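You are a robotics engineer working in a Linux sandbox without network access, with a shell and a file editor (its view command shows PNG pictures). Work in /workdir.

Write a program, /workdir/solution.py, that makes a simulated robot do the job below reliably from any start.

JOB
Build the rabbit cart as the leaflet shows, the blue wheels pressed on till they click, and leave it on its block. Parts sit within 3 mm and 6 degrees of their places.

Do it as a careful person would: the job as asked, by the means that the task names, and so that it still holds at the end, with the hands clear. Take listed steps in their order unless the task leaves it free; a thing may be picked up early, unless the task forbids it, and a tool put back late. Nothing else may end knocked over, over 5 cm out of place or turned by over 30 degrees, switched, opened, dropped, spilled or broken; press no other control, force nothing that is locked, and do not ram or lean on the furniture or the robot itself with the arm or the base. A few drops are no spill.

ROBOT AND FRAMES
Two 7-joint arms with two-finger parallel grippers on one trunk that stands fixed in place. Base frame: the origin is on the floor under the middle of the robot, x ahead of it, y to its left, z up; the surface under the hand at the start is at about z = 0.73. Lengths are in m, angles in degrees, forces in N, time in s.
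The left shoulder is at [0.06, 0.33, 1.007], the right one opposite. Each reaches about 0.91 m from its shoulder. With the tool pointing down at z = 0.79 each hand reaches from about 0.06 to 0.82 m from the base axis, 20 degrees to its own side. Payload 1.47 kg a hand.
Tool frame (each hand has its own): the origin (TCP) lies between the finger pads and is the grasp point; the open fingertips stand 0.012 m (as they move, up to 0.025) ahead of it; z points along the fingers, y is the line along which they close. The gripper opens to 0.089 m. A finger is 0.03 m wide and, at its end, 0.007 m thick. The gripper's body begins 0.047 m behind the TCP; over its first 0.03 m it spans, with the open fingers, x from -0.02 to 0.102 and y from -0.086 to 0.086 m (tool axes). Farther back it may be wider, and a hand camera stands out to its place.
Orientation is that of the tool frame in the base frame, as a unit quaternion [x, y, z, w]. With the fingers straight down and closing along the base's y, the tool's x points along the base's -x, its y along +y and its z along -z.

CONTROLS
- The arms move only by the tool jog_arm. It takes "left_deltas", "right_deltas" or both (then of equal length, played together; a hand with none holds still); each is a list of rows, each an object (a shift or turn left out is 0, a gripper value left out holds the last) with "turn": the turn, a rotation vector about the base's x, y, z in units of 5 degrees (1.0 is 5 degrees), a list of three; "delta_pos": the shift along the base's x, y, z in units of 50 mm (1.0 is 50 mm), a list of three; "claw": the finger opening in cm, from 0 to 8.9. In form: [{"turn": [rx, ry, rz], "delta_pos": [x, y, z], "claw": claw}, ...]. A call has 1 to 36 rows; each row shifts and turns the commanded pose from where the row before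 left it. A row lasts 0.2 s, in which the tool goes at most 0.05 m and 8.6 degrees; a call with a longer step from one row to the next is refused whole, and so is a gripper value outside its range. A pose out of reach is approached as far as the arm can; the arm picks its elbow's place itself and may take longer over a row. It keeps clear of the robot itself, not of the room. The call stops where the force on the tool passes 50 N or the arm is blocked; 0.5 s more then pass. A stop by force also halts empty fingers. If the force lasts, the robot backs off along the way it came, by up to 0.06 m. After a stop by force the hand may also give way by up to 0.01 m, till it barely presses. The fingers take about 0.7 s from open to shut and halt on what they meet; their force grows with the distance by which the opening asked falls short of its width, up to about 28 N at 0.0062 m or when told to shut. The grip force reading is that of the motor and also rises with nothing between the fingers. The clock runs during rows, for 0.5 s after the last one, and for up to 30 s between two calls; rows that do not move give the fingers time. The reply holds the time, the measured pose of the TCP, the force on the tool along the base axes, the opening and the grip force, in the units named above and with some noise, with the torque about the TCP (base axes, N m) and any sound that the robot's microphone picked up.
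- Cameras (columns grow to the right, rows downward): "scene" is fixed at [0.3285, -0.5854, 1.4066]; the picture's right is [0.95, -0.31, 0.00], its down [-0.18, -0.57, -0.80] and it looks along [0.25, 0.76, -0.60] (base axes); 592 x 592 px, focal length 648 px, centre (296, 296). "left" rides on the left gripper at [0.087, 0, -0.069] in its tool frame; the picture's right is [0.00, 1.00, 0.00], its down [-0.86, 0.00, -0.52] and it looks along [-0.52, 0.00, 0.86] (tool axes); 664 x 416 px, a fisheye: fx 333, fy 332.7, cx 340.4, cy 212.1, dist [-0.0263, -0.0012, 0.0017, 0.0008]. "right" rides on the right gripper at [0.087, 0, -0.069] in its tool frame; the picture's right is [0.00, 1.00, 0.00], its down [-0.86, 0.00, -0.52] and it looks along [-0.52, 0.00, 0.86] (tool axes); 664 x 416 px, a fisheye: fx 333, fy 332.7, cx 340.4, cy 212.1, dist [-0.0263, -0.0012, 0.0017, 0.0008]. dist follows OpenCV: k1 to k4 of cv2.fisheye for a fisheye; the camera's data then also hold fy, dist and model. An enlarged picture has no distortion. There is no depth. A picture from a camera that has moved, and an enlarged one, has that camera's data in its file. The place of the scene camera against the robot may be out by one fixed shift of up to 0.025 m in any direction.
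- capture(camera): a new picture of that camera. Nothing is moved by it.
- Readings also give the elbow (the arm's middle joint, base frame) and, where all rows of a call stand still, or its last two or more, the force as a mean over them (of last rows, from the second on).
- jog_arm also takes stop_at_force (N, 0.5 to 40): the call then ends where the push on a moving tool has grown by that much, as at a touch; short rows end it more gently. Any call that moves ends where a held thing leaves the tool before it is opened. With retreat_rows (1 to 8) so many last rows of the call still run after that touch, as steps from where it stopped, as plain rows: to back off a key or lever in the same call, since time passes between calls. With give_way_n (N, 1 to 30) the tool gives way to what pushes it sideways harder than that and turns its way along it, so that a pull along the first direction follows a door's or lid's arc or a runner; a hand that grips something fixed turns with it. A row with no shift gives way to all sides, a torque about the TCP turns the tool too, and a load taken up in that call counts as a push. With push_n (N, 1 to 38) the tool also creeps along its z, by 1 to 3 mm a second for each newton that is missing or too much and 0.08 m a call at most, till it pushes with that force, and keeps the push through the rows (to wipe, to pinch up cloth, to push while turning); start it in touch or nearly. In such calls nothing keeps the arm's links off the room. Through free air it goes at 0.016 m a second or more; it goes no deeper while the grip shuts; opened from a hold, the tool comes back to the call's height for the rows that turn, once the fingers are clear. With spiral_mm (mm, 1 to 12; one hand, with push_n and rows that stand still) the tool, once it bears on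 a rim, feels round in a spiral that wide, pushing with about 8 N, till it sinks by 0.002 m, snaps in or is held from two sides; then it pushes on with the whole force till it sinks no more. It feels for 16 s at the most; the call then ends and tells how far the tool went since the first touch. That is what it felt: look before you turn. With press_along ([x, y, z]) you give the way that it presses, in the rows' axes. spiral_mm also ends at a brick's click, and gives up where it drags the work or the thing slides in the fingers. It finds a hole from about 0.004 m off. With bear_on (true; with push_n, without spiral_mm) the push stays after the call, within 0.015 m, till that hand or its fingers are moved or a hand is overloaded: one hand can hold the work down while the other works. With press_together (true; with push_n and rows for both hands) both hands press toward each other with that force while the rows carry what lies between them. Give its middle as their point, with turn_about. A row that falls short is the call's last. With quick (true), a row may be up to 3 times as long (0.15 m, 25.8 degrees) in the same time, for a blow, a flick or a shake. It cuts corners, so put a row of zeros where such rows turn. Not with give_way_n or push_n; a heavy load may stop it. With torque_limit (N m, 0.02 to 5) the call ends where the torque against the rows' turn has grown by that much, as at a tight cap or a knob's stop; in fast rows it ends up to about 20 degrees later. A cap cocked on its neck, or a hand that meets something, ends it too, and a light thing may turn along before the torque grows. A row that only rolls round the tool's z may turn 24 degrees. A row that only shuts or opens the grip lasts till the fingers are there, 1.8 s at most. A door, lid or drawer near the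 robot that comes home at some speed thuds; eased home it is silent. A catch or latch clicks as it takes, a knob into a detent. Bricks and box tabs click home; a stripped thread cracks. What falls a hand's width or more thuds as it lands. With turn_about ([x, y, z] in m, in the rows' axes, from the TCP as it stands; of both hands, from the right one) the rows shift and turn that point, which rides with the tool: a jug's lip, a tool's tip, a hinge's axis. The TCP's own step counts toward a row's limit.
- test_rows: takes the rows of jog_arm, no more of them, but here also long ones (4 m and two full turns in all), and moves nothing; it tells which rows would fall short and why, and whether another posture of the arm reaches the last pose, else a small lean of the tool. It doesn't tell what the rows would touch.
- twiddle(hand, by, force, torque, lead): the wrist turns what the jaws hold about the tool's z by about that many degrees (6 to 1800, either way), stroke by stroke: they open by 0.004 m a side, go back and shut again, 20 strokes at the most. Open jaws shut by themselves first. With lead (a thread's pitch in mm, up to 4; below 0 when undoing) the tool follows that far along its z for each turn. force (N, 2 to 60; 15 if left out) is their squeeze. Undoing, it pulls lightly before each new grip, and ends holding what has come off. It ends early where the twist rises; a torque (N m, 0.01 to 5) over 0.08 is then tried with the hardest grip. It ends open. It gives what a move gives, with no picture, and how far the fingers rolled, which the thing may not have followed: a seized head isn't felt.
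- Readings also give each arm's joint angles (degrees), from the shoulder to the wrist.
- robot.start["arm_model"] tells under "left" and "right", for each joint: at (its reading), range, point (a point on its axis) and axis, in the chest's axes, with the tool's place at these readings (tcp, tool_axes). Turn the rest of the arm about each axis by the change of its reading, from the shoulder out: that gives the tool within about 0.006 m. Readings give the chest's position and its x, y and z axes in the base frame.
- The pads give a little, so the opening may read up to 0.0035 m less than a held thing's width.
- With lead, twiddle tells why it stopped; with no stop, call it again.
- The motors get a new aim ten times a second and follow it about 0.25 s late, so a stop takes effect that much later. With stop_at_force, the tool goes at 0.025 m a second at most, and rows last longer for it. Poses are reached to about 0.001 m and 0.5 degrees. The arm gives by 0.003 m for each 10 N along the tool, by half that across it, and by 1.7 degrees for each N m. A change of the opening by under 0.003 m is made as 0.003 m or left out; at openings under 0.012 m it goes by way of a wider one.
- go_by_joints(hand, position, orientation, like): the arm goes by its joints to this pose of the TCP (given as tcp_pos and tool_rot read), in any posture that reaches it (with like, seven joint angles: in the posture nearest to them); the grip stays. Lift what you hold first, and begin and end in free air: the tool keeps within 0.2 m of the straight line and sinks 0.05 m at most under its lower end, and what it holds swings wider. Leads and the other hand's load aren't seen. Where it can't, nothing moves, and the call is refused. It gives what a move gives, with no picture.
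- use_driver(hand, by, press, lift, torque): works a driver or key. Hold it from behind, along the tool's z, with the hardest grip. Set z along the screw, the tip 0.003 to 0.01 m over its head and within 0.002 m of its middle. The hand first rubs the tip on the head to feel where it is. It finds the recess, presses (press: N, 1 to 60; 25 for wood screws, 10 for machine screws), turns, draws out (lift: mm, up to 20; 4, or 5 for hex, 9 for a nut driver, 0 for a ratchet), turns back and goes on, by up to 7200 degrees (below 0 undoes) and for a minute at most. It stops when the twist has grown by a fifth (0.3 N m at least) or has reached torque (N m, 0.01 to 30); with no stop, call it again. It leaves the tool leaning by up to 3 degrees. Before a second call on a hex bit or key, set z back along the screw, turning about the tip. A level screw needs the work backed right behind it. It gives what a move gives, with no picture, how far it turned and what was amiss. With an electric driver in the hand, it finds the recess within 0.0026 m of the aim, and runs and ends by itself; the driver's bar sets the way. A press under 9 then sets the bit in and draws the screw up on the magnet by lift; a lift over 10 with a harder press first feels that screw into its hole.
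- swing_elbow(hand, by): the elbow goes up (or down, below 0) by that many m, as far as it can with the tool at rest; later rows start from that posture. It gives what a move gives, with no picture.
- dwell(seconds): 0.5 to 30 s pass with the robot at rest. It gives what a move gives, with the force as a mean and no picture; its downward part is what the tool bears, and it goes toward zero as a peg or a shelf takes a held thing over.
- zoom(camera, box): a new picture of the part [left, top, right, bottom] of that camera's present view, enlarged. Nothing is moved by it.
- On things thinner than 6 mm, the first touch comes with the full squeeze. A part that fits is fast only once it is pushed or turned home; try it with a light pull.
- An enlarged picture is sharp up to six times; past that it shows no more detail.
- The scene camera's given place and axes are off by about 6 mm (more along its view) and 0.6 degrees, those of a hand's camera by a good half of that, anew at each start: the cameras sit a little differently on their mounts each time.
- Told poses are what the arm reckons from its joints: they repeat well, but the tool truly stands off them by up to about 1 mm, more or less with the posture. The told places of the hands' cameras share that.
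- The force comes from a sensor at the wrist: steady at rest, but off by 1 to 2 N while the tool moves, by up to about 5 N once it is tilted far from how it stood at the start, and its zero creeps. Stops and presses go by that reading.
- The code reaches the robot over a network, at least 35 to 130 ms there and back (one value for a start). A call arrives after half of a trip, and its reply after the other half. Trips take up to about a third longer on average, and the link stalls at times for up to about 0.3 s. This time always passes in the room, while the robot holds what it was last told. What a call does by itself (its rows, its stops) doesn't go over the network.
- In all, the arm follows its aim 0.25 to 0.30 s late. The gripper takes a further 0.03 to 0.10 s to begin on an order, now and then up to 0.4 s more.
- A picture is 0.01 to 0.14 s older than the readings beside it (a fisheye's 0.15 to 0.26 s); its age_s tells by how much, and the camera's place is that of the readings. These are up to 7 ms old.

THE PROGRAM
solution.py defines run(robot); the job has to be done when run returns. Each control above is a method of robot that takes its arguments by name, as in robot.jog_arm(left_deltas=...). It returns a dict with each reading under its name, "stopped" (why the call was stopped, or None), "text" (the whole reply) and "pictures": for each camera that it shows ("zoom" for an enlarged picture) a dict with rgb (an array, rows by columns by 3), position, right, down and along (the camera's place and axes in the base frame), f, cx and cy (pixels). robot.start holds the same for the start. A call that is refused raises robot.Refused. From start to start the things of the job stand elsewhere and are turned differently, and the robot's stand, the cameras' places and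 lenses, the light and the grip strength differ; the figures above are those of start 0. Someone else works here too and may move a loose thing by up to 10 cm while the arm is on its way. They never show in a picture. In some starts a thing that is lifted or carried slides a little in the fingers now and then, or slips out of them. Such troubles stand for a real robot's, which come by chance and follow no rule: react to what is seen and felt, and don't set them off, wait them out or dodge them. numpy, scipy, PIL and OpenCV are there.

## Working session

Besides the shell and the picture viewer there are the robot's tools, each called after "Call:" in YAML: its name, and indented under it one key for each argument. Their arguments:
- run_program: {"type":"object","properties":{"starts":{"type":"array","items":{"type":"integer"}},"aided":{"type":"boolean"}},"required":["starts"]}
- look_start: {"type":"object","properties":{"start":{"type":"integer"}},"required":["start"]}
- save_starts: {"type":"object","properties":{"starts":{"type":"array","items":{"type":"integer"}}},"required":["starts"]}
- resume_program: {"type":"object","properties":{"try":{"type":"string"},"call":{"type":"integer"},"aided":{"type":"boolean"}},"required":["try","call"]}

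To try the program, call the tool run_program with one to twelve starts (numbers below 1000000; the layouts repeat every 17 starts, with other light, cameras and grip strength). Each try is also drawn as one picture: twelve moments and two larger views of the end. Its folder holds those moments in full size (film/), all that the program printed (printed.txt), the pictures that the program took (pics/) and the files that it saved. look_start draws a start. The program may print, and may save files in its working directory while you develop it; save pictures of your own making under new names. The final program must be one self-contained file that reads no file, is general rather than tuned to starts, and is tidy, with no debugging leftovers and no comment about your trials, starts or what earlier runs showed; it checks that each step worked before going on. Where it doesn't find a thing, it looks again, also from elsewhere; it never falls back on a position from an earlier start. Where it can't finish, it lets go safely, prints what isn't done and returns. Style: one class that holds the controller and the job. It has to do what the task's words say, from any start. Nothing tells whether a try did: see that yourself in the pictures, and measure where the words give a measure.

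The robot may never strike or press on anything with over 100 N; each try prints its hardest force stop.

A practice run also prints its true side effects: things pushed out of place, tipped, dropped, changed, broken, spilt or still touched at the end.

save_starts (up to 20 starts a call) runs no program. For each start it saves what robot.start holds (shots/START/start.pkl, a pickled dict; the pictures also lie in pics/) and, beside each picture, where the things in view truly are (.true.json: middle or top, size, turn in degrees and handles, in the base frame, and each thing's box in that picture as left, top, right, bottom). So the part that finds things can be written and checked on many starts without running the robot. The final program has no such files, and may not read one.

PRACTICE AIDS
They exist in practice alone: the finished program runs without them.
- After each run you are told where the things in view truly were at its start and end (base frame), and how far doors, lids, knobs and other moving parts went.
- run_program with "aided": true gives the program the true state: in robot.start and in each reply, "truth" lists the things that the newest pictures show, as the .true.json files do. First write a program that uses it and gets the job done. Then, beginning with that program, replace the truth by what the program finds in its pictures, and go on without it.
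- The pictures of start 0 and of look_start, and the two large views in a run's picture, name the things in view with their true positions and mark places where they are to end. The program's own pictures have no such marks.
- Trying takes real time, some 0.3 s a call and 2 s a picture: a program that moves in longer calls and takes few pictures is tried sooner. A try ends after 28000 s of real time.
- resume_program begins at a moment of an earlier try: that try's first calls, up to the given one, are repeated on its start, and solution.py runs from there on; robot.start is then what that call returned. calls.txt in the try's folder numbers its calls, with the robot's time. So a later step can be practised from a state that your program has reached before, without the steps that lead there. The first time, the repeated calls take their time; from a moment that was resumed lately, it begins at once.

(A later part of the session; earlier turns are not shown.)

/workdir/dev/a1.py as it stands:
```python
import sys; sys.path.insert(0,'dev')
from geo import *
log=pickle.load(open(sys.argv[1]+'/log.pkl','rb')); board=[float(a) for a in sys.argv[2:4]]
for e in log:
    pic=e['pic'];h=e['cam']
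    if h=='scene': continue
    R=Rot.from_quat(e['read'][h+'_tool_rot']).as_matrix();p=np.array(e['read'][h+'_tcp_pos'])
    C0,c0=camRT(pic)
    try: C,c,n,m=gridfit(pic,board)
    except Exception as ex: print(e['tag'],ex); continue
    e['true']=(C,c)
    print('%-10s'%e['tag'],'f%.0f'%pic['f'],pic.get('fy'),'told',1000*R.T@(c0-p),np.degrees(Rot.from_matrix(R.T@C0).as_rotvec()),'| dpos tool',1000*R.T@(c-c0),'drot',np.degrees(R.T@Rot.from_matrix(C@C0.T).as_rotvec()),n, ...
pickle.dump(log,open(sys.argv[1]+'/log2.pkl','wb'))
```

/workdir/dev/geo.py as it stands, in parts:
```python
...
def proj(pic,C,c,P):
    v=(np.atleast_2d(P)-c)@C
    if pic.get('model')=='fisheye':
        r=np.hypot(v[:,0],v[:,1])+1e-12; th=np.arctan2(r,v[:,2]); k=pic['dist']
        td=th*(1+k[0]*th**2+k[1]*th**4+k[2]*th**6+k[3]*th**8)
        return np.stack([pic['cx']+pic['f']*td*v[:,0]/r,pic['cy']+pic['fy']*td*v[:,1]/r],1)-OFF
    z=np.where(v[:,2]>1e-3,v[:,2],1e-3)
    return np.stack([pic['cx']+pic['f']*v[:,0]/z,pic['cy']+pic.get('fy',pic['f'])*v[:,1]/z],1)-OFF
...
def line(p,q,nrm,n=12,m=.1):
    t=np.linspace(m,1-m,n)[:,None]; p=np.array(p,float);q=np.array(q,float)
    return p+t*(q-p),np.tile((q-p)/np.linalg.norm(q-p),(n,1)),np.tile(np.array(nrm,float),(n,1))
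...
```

Call:
run_program:
  starts: [0,2,5,7,10,13,14,16]
  aided: true

```text
start 0: the program ran to its end; ended at 35 s after 29 calls; force stops 0; side effects: none; picture: runs/016_start0/film.png
truly, at the start (base frame, m): red wheel axle middle [0.51, 0.255, 0.775], turned 90.0 degrees; wooden carrot middle [0.6, -0.19, 0.787], turned -90.0 degrees; red wheel axle middle [0.51, 0.11, 0.775], turned 90.0 degrees; wooden carrot middle [0.675, -0.19, 0.787], turned -90.0 degrees; rabbit driver middle [0.511, -0.145, 0.796], turned -90.0 degrees; blue wheel middle [0.51, -0.011, 0.775], turned -64.0 degrees; blue wheel middle [0.51, -0.076, 0.775], turned -64.0 degrees; cart body middle [0.66, 0.05, 0.798], turned -90.0 degrees; cart board middle [0.615, 0.05, 0.757], turned -90.0 degrees
truly, at the end (base frame, m): red wheel axle middle [0.51, 0.255, 0.775], turned 90.0 degrees; wooden carrot middle [0.6, -0.19, 0.787], turned -90.0 degrees; red wheel axle middle [0.51, 0.11, 0.775], turned 90.0 degrees; wooden carrot middle [0.675, -0.19, 0.787], turned -90.0 degrees; rabbit driver middle [0.511, -0.145, 0.796], turned -90.0 degrees; blue wheel middle [0.51, -0.011, 0.775], turned -64.0 degrees; blue wheel middle [0.51, -0.076, 0.775], turned -64.0 degrees; cart body middle [0.66, 0.05, 0.798], turned -90.0 degrees; cart board middle [0.615, 0.05, 0.757], turned -90.0 degrees; cart leaflet middle [0.926, 0.081, 0.863], turned -94.0 degrees
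B [0.66 0.05 0.  ]
(664, 664, 3) 154.8 331.8 331.8 None None

start 2: the program ran to its end; ended at 42 s after 29 calls; force stops 0; side effects: none; picture: runs/016_start2/film.png
truly, at the start (base frame, m): red wheel axle middle [0.61, 0.205, 0.775], turned 90.0 degrees; wooden carrot middle [0.7, -0.24, 0.787], turned -90.0 degrees; red wheel axle middle [0.61, 0.06, 0.775], turned 90.0 degrees; wooden carrot middle [0.775, -0.24, 0.787], turned -90.0 degrees; rabbit driver middle [0.611, -0.195, 0.796], turned -90.0 degrees; blue wheel middle [0.61, -0.061, 0.775], turned -64.0 degrees; blue wheel middle [0.61, -0.126, 0.775], turned -64.0 degrees
truly, at the end (base frame, m): red wheel axle middle [0.61, 0.205, 0.775], turned 90.0 degrees; wooden carrot middle [0.7, -0.24, 0.787], turned -90.0 degrees; red wheel axle middle [0.61, 0.06, 0.775], turned 90.0 degrees; wooden carrot middle [0.775, -0.24, 0.787], turned -90.0 degrees; rabbit driver middle [0.611, -0.195, 0.796], turned -90.0 degrees; blue wheel middle [0.61, -0.061, 0.775], turned -64.0 degrees; blue wheel middle [0.61, -0.126, 0.775], turned -64.0 degrees; cart body middle [0.76, 0.0, 0.798], turned -90.0 degrees; cart board middle [0.715, 0.0, 0.757], turned -90.0 degrees; cart leaflet middle [1.039, -0.072, 0.863], turned -87.0 degrees
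B [0.76 0.   0.  ]
(664, 664, 3) 154.8 331.8 331.8 None None

start 5: the program ran to its end; ended at 40 s after 29 calls; force stops 0; side effects: none; picture: runs/016_start5/film.png
truly, at the start (base frame, m): red wheel axle middle [0.51, 0.205, 0.775], turned 90.0 degrees; wooden carrot middle [0.6, -0.24, 0.787], turned -90.0 degrees; red wheel axle middle [0.51, 0.06, 0.775], turned 90.0 degrees; wooden carrot middle [0.675, -0.24, 0.787], turned -90.0 degrees; rabbit driver middle [0.511, -0.195, 0.796], turned -90.0 degrees; blue wheel middle [0.51, -0.061, 0.775], turned -64.0 degrees; blue wheel middle [0.51, -0.126, 0.775], turned -64.0 degrees
truly, at the end (base frame, m): red wheel axle middle [0.51, 0.205, 0.775], turned 90.0 degrees; wooden carrot middle [0.6, -0.24, 0.787], turned -90.0 degrees; red wheel axle middle [0.51, 0.06, 0.775], turned 90.0 degrees; wooden carrot middle [0.675, -0.24, 0.787], turned -90.0 degrees; rabbit driver middle [0.511, -0.195, 0.796], turned -90.0 degrees; blue wheel middle [0.51, -0.061, 0.775], turned -64.0 degrees; blue wheel middle [0.51, -0.126, 0.775], turned -64.0 degrees; cart body middle [0.66, 0.0, 0.798], turned -90.0 degrees; cart board middle [0.615, 0.0, 0.757], turned -90.0 degrees
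B [0.66 0.   0.  ]
(664, 664, 3) 154.8 331.8 331.8 None None

start 7: the program ran to its end; ended at 40 s after 29 calls; force stops 0; side effects: none; picture: runs/016_start7/film.png
truly, at the start (base frame, m): red wheel axle middle [0.51, 0.155, 0.775], turned 90.0 degrees; wooden carrot middle [0.6, -0.29, 0.787], turned -90.0 degrees; red wheel axle middle [0.51, 0.01, 0.775], turned 90.0 degrees; wooden carrot middle [0.675, -0.29, 0.787], turned -90.0 degrees; rabbit driver middle [0.511, -0.245, 0.796], turned -90.0 degrees; blue wheel middle [0.51, -0.111, 0.775], turned -64.0 degrees; blue wheel middle [0.51, -0.176, 0.775], turned -64.0 degrees
truly, at the end (base frame, m): red wheel axle middle [0.51, 0.155, 0.775], turned 90.0 degrees; wooden carrot middle [0.6, -0.29, 0.787], turned -90.0 degrees; red wheel axle middle [0.51, 0.01, 0.775], turned 90.0 degrees; wooden carrot middle [0.675, -0.29, 0.787], turned -90.0 degrees; rabbit driver middle [0.511, -0.245, 0.796], turned -90.0 degrees; blue wheel middle [0.51, -0.111, 0.775], turned -64.0 degrees; blue wheel middle [0.51, -0.176, 0.775], turned -64.0 degrees; cart body middle [0.66, -0.05, 0.798], turned -90.0 degrees; cart board middle [0.615, -0.05, 0.757], turned -90.0 degrees; cart leaflet middle [0.943, -0.09, 0.863], turned -84.0 degrees
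B [ 0.66 -0.05  0.  ]
(664, 664, 3) 154.8 331.8 331.8 None None

start 10: the program ran to its end; ended at 38 s after 29 calls; force stops 0; side effects: none; picture: runs/016_start10/film.png
truly, at the start (base frame, m): red wheel axle middle [0.41, 0.105, 0.775], turned 90.0 degrees; wooden carrot middle [0.5, -0.34, 0.787], turned -90.0 degrees; red wheel axle middle [0.41, -0.04, 0.775], turned 90.0 degrees; wooden carrot middle [0.575, -0.34, 0.787], turned -90.0 degrees; rabbit driver middle [0.411, -0.295, 0.796], turned -90.0 degrees; blue wheel middle [0.41, -0.161, 0.775], turned -64.0 degrees; blue wheel middle [0.41, -0.226, 0.775], turned -64.0 degrees; cart body middle [0.56, -0.1, 0.798], turned -90.0 degrees; cart board middle [0.515, -0.1, 0.757], turned -90.0 degrees
truly, at the end (base frame, m): red wheel axle middle [0.41, 0.105, 0.775], turned 90.0 degrees; wooden carrot middle [0.5, -0.34, 0.787], turned -90.0 degrees; red wheel axle middle [0.41, -0.04, 0.775], turned 90.0 degrees; wooden carrot middle [0.575, -0.34, 0.787], turned -90.0 degrees; rabbit driver middle [0.411, -0.295, 0.796], turned -90.0 degrees; blue wheel middle [0.41, -0.161, 0.775], turned -64.0 degrees; blue wheel middle [0.41, -0.226, 0.775], turned -64.0 degrees; cart body middle [0.56, -0.1, 0.798], turned -90.0 degrees; cart board middle [0.515, -0.1, 0.757], turned -90.0 degrees
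B [ 0.56 -0.1   0.  ]
(664, 664, 3) 154.8 331.8 331.8 None None

start 13: the program ran to its end; ended at 36 s after 29 calls; force stops 0; side effects: none; picture: runs/016_start13/film.png
truly, at the start (base frame, m): red wheel axle middle [0.46, 0.205, 0.775], turned 90.0 degrees; wooden carrot middle [0.55, -0.24, 0.787], turned -90.0 degrees; red wheel axle middle [0.46, 0.06, 0.775], turned 90.0 degrees; wooden carrot middle [0.625, -0.24, 0.787], turned -90.0 degrees; rabbit driver middle [0.461, -0.195, 0.796], turned -90.0 degrees; blue wheel middle [0.46, -0.061, 0.775], turned -64.0 degrees; blue wheel middle [0.46, -0.126, 0.775], turned -64.0 degrees; cart body middle [0.61, 0.0, 0.798], turned -90.0 degrees; cart board middle [0.565, 0.0, 0.757], turned -90.0 degrees
truly, at the end (base frame, m): red wheel axle middle [0.46, 0.205, 0.775], turned 90.0 degrees; wooden carrot middle [0.55, -0.24, 0.787], turned -90.0 degrees; red wheel axle middle [0.46, 0.06, 0.775], turned 90.0 degrees; wooden carrot middle [0.625, -0.24, 0.787], turned -90.0 degrees; rabbit driver middle [0.461, -0.195, 0.796], turned -90.0 degrees; blue wheel middle [0.46, -0.061, 0.775], turned -64.0 degrees; blue wheel middle [0.46, -0.126, 0.775], turned -64.0 degrees; cart body middle [0.61, 0.0, 0.798], turned -90.0 degrees; cart board middle [0.565, 0.0, 0.757], turned -90.0 degrees; cart leaflet middle [0.884, -0.069, 0.863], turned -89.0 degrees
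B [0.61 0.   0.  ]
(664, 664, 3) 154.8 331.8 331.8 None None

start 14: the program ran to its end; ended at 36 s after 29 calls; force stops 0; side effects: none; picture: runs/016_start14/film.png
truly, at the start (base frame, m): red wheel axle middle [0.46, 0.155, 0.775], turned 90.0 degrees; wooden carrot middle [0.55, -0.29, 0.787], turned -90.0 degrees; red wheel axle middle [0.46, 0.01, 0.775], turned 90.0 degrees; wooden carrot middle [0.625, -0.29, 0.787], turned -90.0 degrees; rabbit driver middle [0.461, -0.245, 0.796], turned -90.0 degrees; blue wheel middle [0.46, -0.111, 0.775], turned -64.0 degrees; blue wheel middle [0.46, -0.176, 0.775], turned -64.0 degrees; cart body middle [0.61, -0.05, 0.798], turned -90.0 degrees; cart board middle [0.565, -0.05, 0.757], turned -90.0 degrees
truly, at the end (base frame, m): red wheel axle middle [0.46, 0.155, 0.775], turned 90.0 degrees; wooden carrot middle [0.55, -0.29, 0.787], turned -90.0 degrees; red wheel axle middle [0.46, 0.01, 0.775], turned 90.0 degrees; wooden carrot middle [0.625, -0.29, 0.787], turned -90.0 degrees; rabbit driver middle [0.461, -0.245, 0.796], turned -90.0 degrees; blue wheel middle [0.46, -0.111, 0.775], turned -64.0 degrees; blue wheel middle [0.46, -0.176, 0.775], turned -64.0 degrees; cart body middle [0.61, -0.05, 0.798], turned -90.0 degrees; cart board middle [0.565, -0.05, 0.757], turned -90.0 degrees; cart leaflet middle [0.897, -0.091, 0.863], turned -91.0 degrees
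B [ 0.61 -0.05  0.  ]
(664, 664, 3) 154.8 331.8 331.8 None None

start 16: the program ran to its end; ended at 37 s after 29 calls; force stops 0; side effects: none; picture: runs/016_start16/film.png
truly, at the start (base frame, m): red wheel axle middle [0.46, 0.255, 0.775], turned 90.0 degrees; wooden carrot middle [0.55, -0.19, 0.787], turned -90.0 degrees; red wheel axle middle [0.46, 0.11, 0.775], turned 90.0 degrees; wooden carrot middle [0.625, -0.19, 0.787], turned -90.0 degrees; rabbit driver middle [0.461, -0.145, 0.796], turned -90.0 degrees; blue wheel middle [0.46, -0.011, 0.775], turned -64.0 degrees; blue wheel middle [0.46, -0.076, 0.775], turned -64.0 degrees; cart body middle [0.61, 0.05, 0.798], turned -90.0 degrees; cart board middle [0.565, 0.05, 0.757], turned -90.0 degrees
truly, at the end (base frame, m): red wheel axle middle [0.46, 0.255, 0.775], turned 90.0 degrees; wooden carrot middle [0.55, -0.19, 0.787], turned -90.0 degrees; red wheel axle middle [0.46, 0.11, 0.775], turned 90.0 degrees; wooden carrot middle [0.625, -0.19, 0.787], turned -90.0 degrees; rabbit driver middle [0.461, -0.145, 0.796], turned -90.0 degrees; blue wheel middle [0.46, -0.011, 0.775], turned -64.0 degrees; blue wheel middle [0.46, -0.076, 0.775], turned -64.0 degrees; cart body middle [0.61, 0.05, 0.798], turned -90.0 degrees; cart board middle [0.565, 0.05, 0.757], turned -90.0 degrees
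B [0.61 0.05 0.  ]
(664, 664, 3) 154.8 331.8 331.8 None None
```

```bash
cd /workdir; python3 - <<'EOF'
import pickle,numpy as np,cv2
rows=[]
for s in (0,5,14):
    log=pickle.load(open(f'runs/016_start{s}/log.pkl','rb'))
    ims=[cv2.resize(e['pic']['rgb'],(332,332),interpolation=cv2.INTER_AREA) for e in log if 'pic' in e]
    ims+= [np.zeros_like(ims[0])]*(12-len(ims))
    rows+= [np.hstack(ims[:6]),np.hstack(ims[6:])]
cv2.imwrite('pics/m1.png',np.vstack(rows)[...,::-1])
print([(e['tag'],e['pic']['f'],e['pic']['cx'],e['pic'].get('age_s')) for e in log if 'pic' in e])
EOF
```

```text
[('Ltop', 154.8, 331.8, 0.174), ('Lmid', 154.8, 331.8, 0.193), ('Lfing', 614.1, 333.0, 0.203), ('Laxle', 510.9, 330.4, 0.182), ('Lbody', 335.5, 422.2, 0.207), ('Lrab', 940.7, 331.4, 0.189), ('Rmid', 154.8, 331.8, 0.219), ('Rfing', 614.1, 333.0, 0.229), ('Rrab', 484.7, 233.1, 0.218), ('Rbody', 319.5, 211.8, 0.235), ('Rblue', 728.5, 334.5, 0.216)]
```

View /workdir/pics/m1.png

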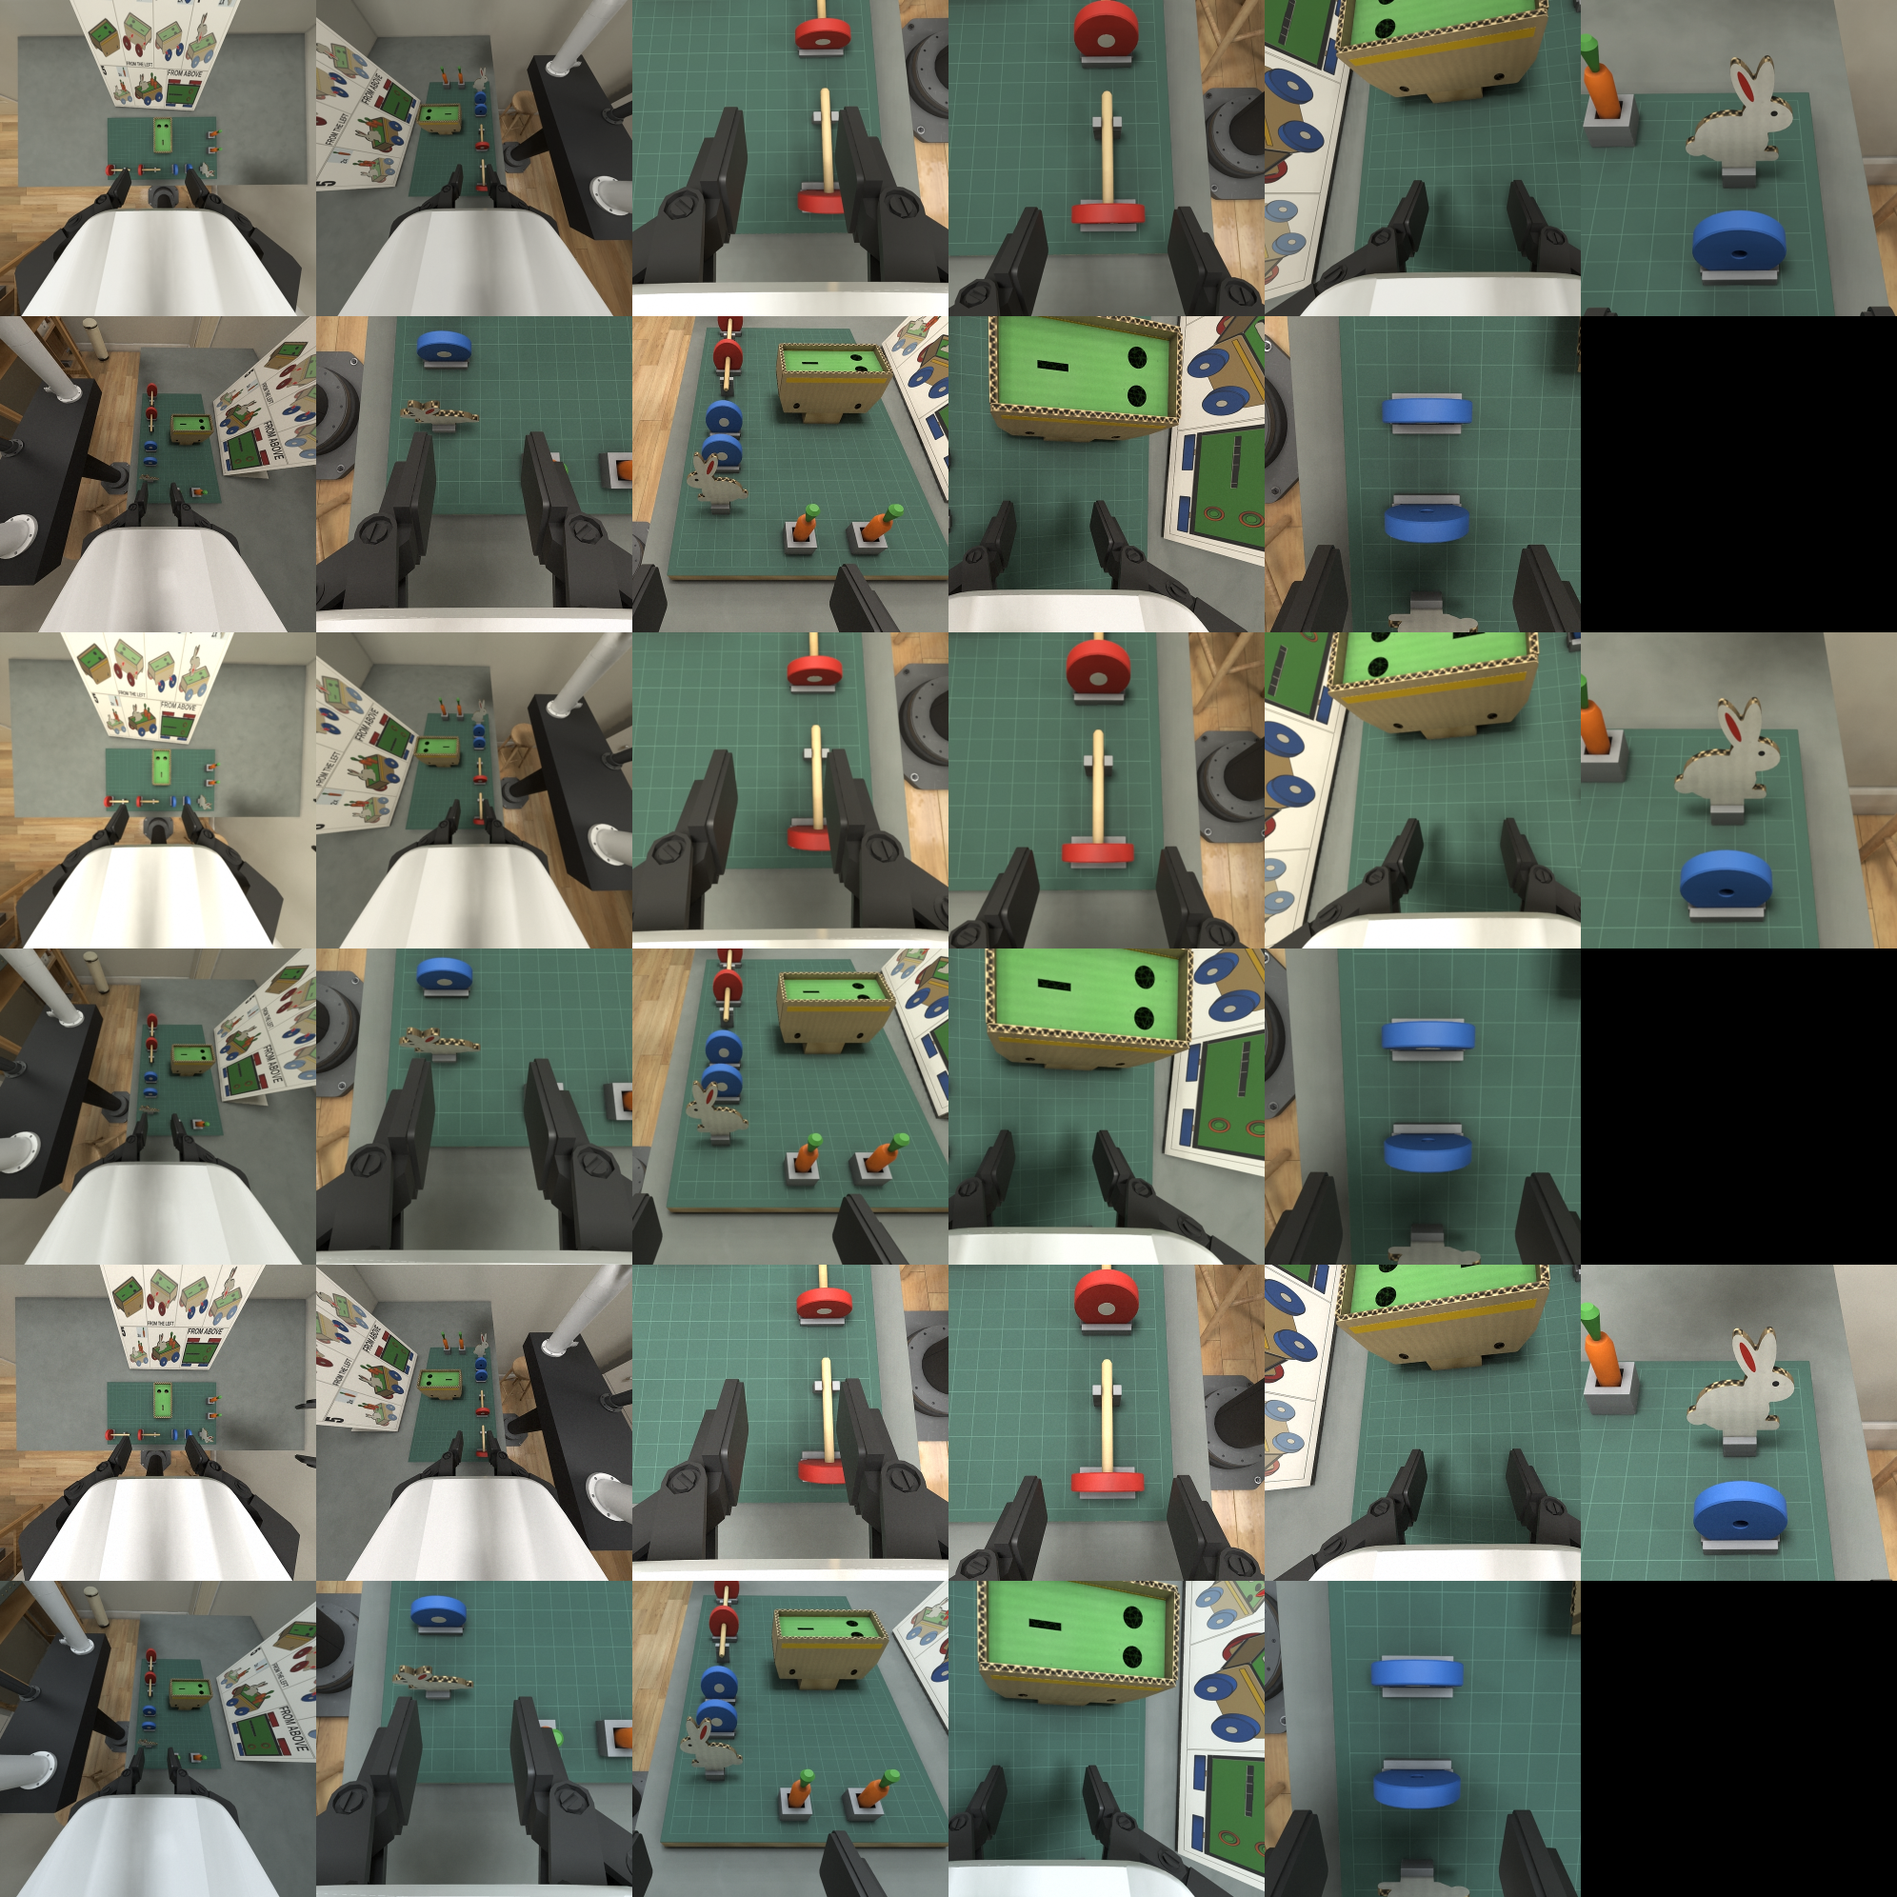

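```bash
cd /workdir; python3 dev/a1.py runs/012_start0 .615 .05 >/dev/null 2>&1; cat > dev/a4.py <<'EOF'
import sys; sys.path.insert(0,'dev')
from geo import *
V={e['tag']:(e['pic'],*e['true']) for r in('011','012') for e in pickle.load(open(f'runs/{r}_start0/log2.pkl','rb')) if 'true' in e}
B=np.array([.66,.05,0])
def rect(v,o,ax,az,W,H,S=.0001):
    pic,C,c=v
    a,b=np.meshgrid((np.arange(W)-W//2)*S,(H-30-np.arange(H))*S)
    P=o+a.reshape(-1,1)*ax+b.reshape(-1,1)*az
    u=proj(pic,C,c,P).reshape(H,W,2).astype(np.float32)
    im=cv2.remap(pic['rgb'],u[...,0],u[...,1],cv2.INTER_CUBIC); im=(255*(im/255.)**.7).astype(np.uint8)
    for k in range(-50,51,10):
        x=int(W//2+k*.001/S); cv2.line(im,(x,0),(x,H),(0,255,255),1); cv2.putText(im,str(k),(x+1,12),0,.45,(255,0,0))
    for k in range(0,100,10):
        y=int(H-30-k*.001/S); cv2.line(im,(0,y),(W,y),(0,255,255),1); cv2.putText(im,str(k),(0,y-1),0,.45,(255,0,0))
    return im
X,Y,Z=np.eye(3)
a=rect(V['rab1'],B+[-.15,-.1975,.75],X,Z,760,1000)
b=rect(V['car1'],B+[-.06,-.24,.75],X,Z,300,1000)
c=rect(V['Lc0'],B+[.038,.014,.828],X,Z,300,1000)
d=rect(V['Lr1'],B+[-.03,.0025,.828],X,Z,640,1000)
cv2.imwrite('pics/m1.png',np.hstack([a,b,c,d])[...,::-1])
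EOF
python3 dev/a4.py
```

```text
(no output)
```

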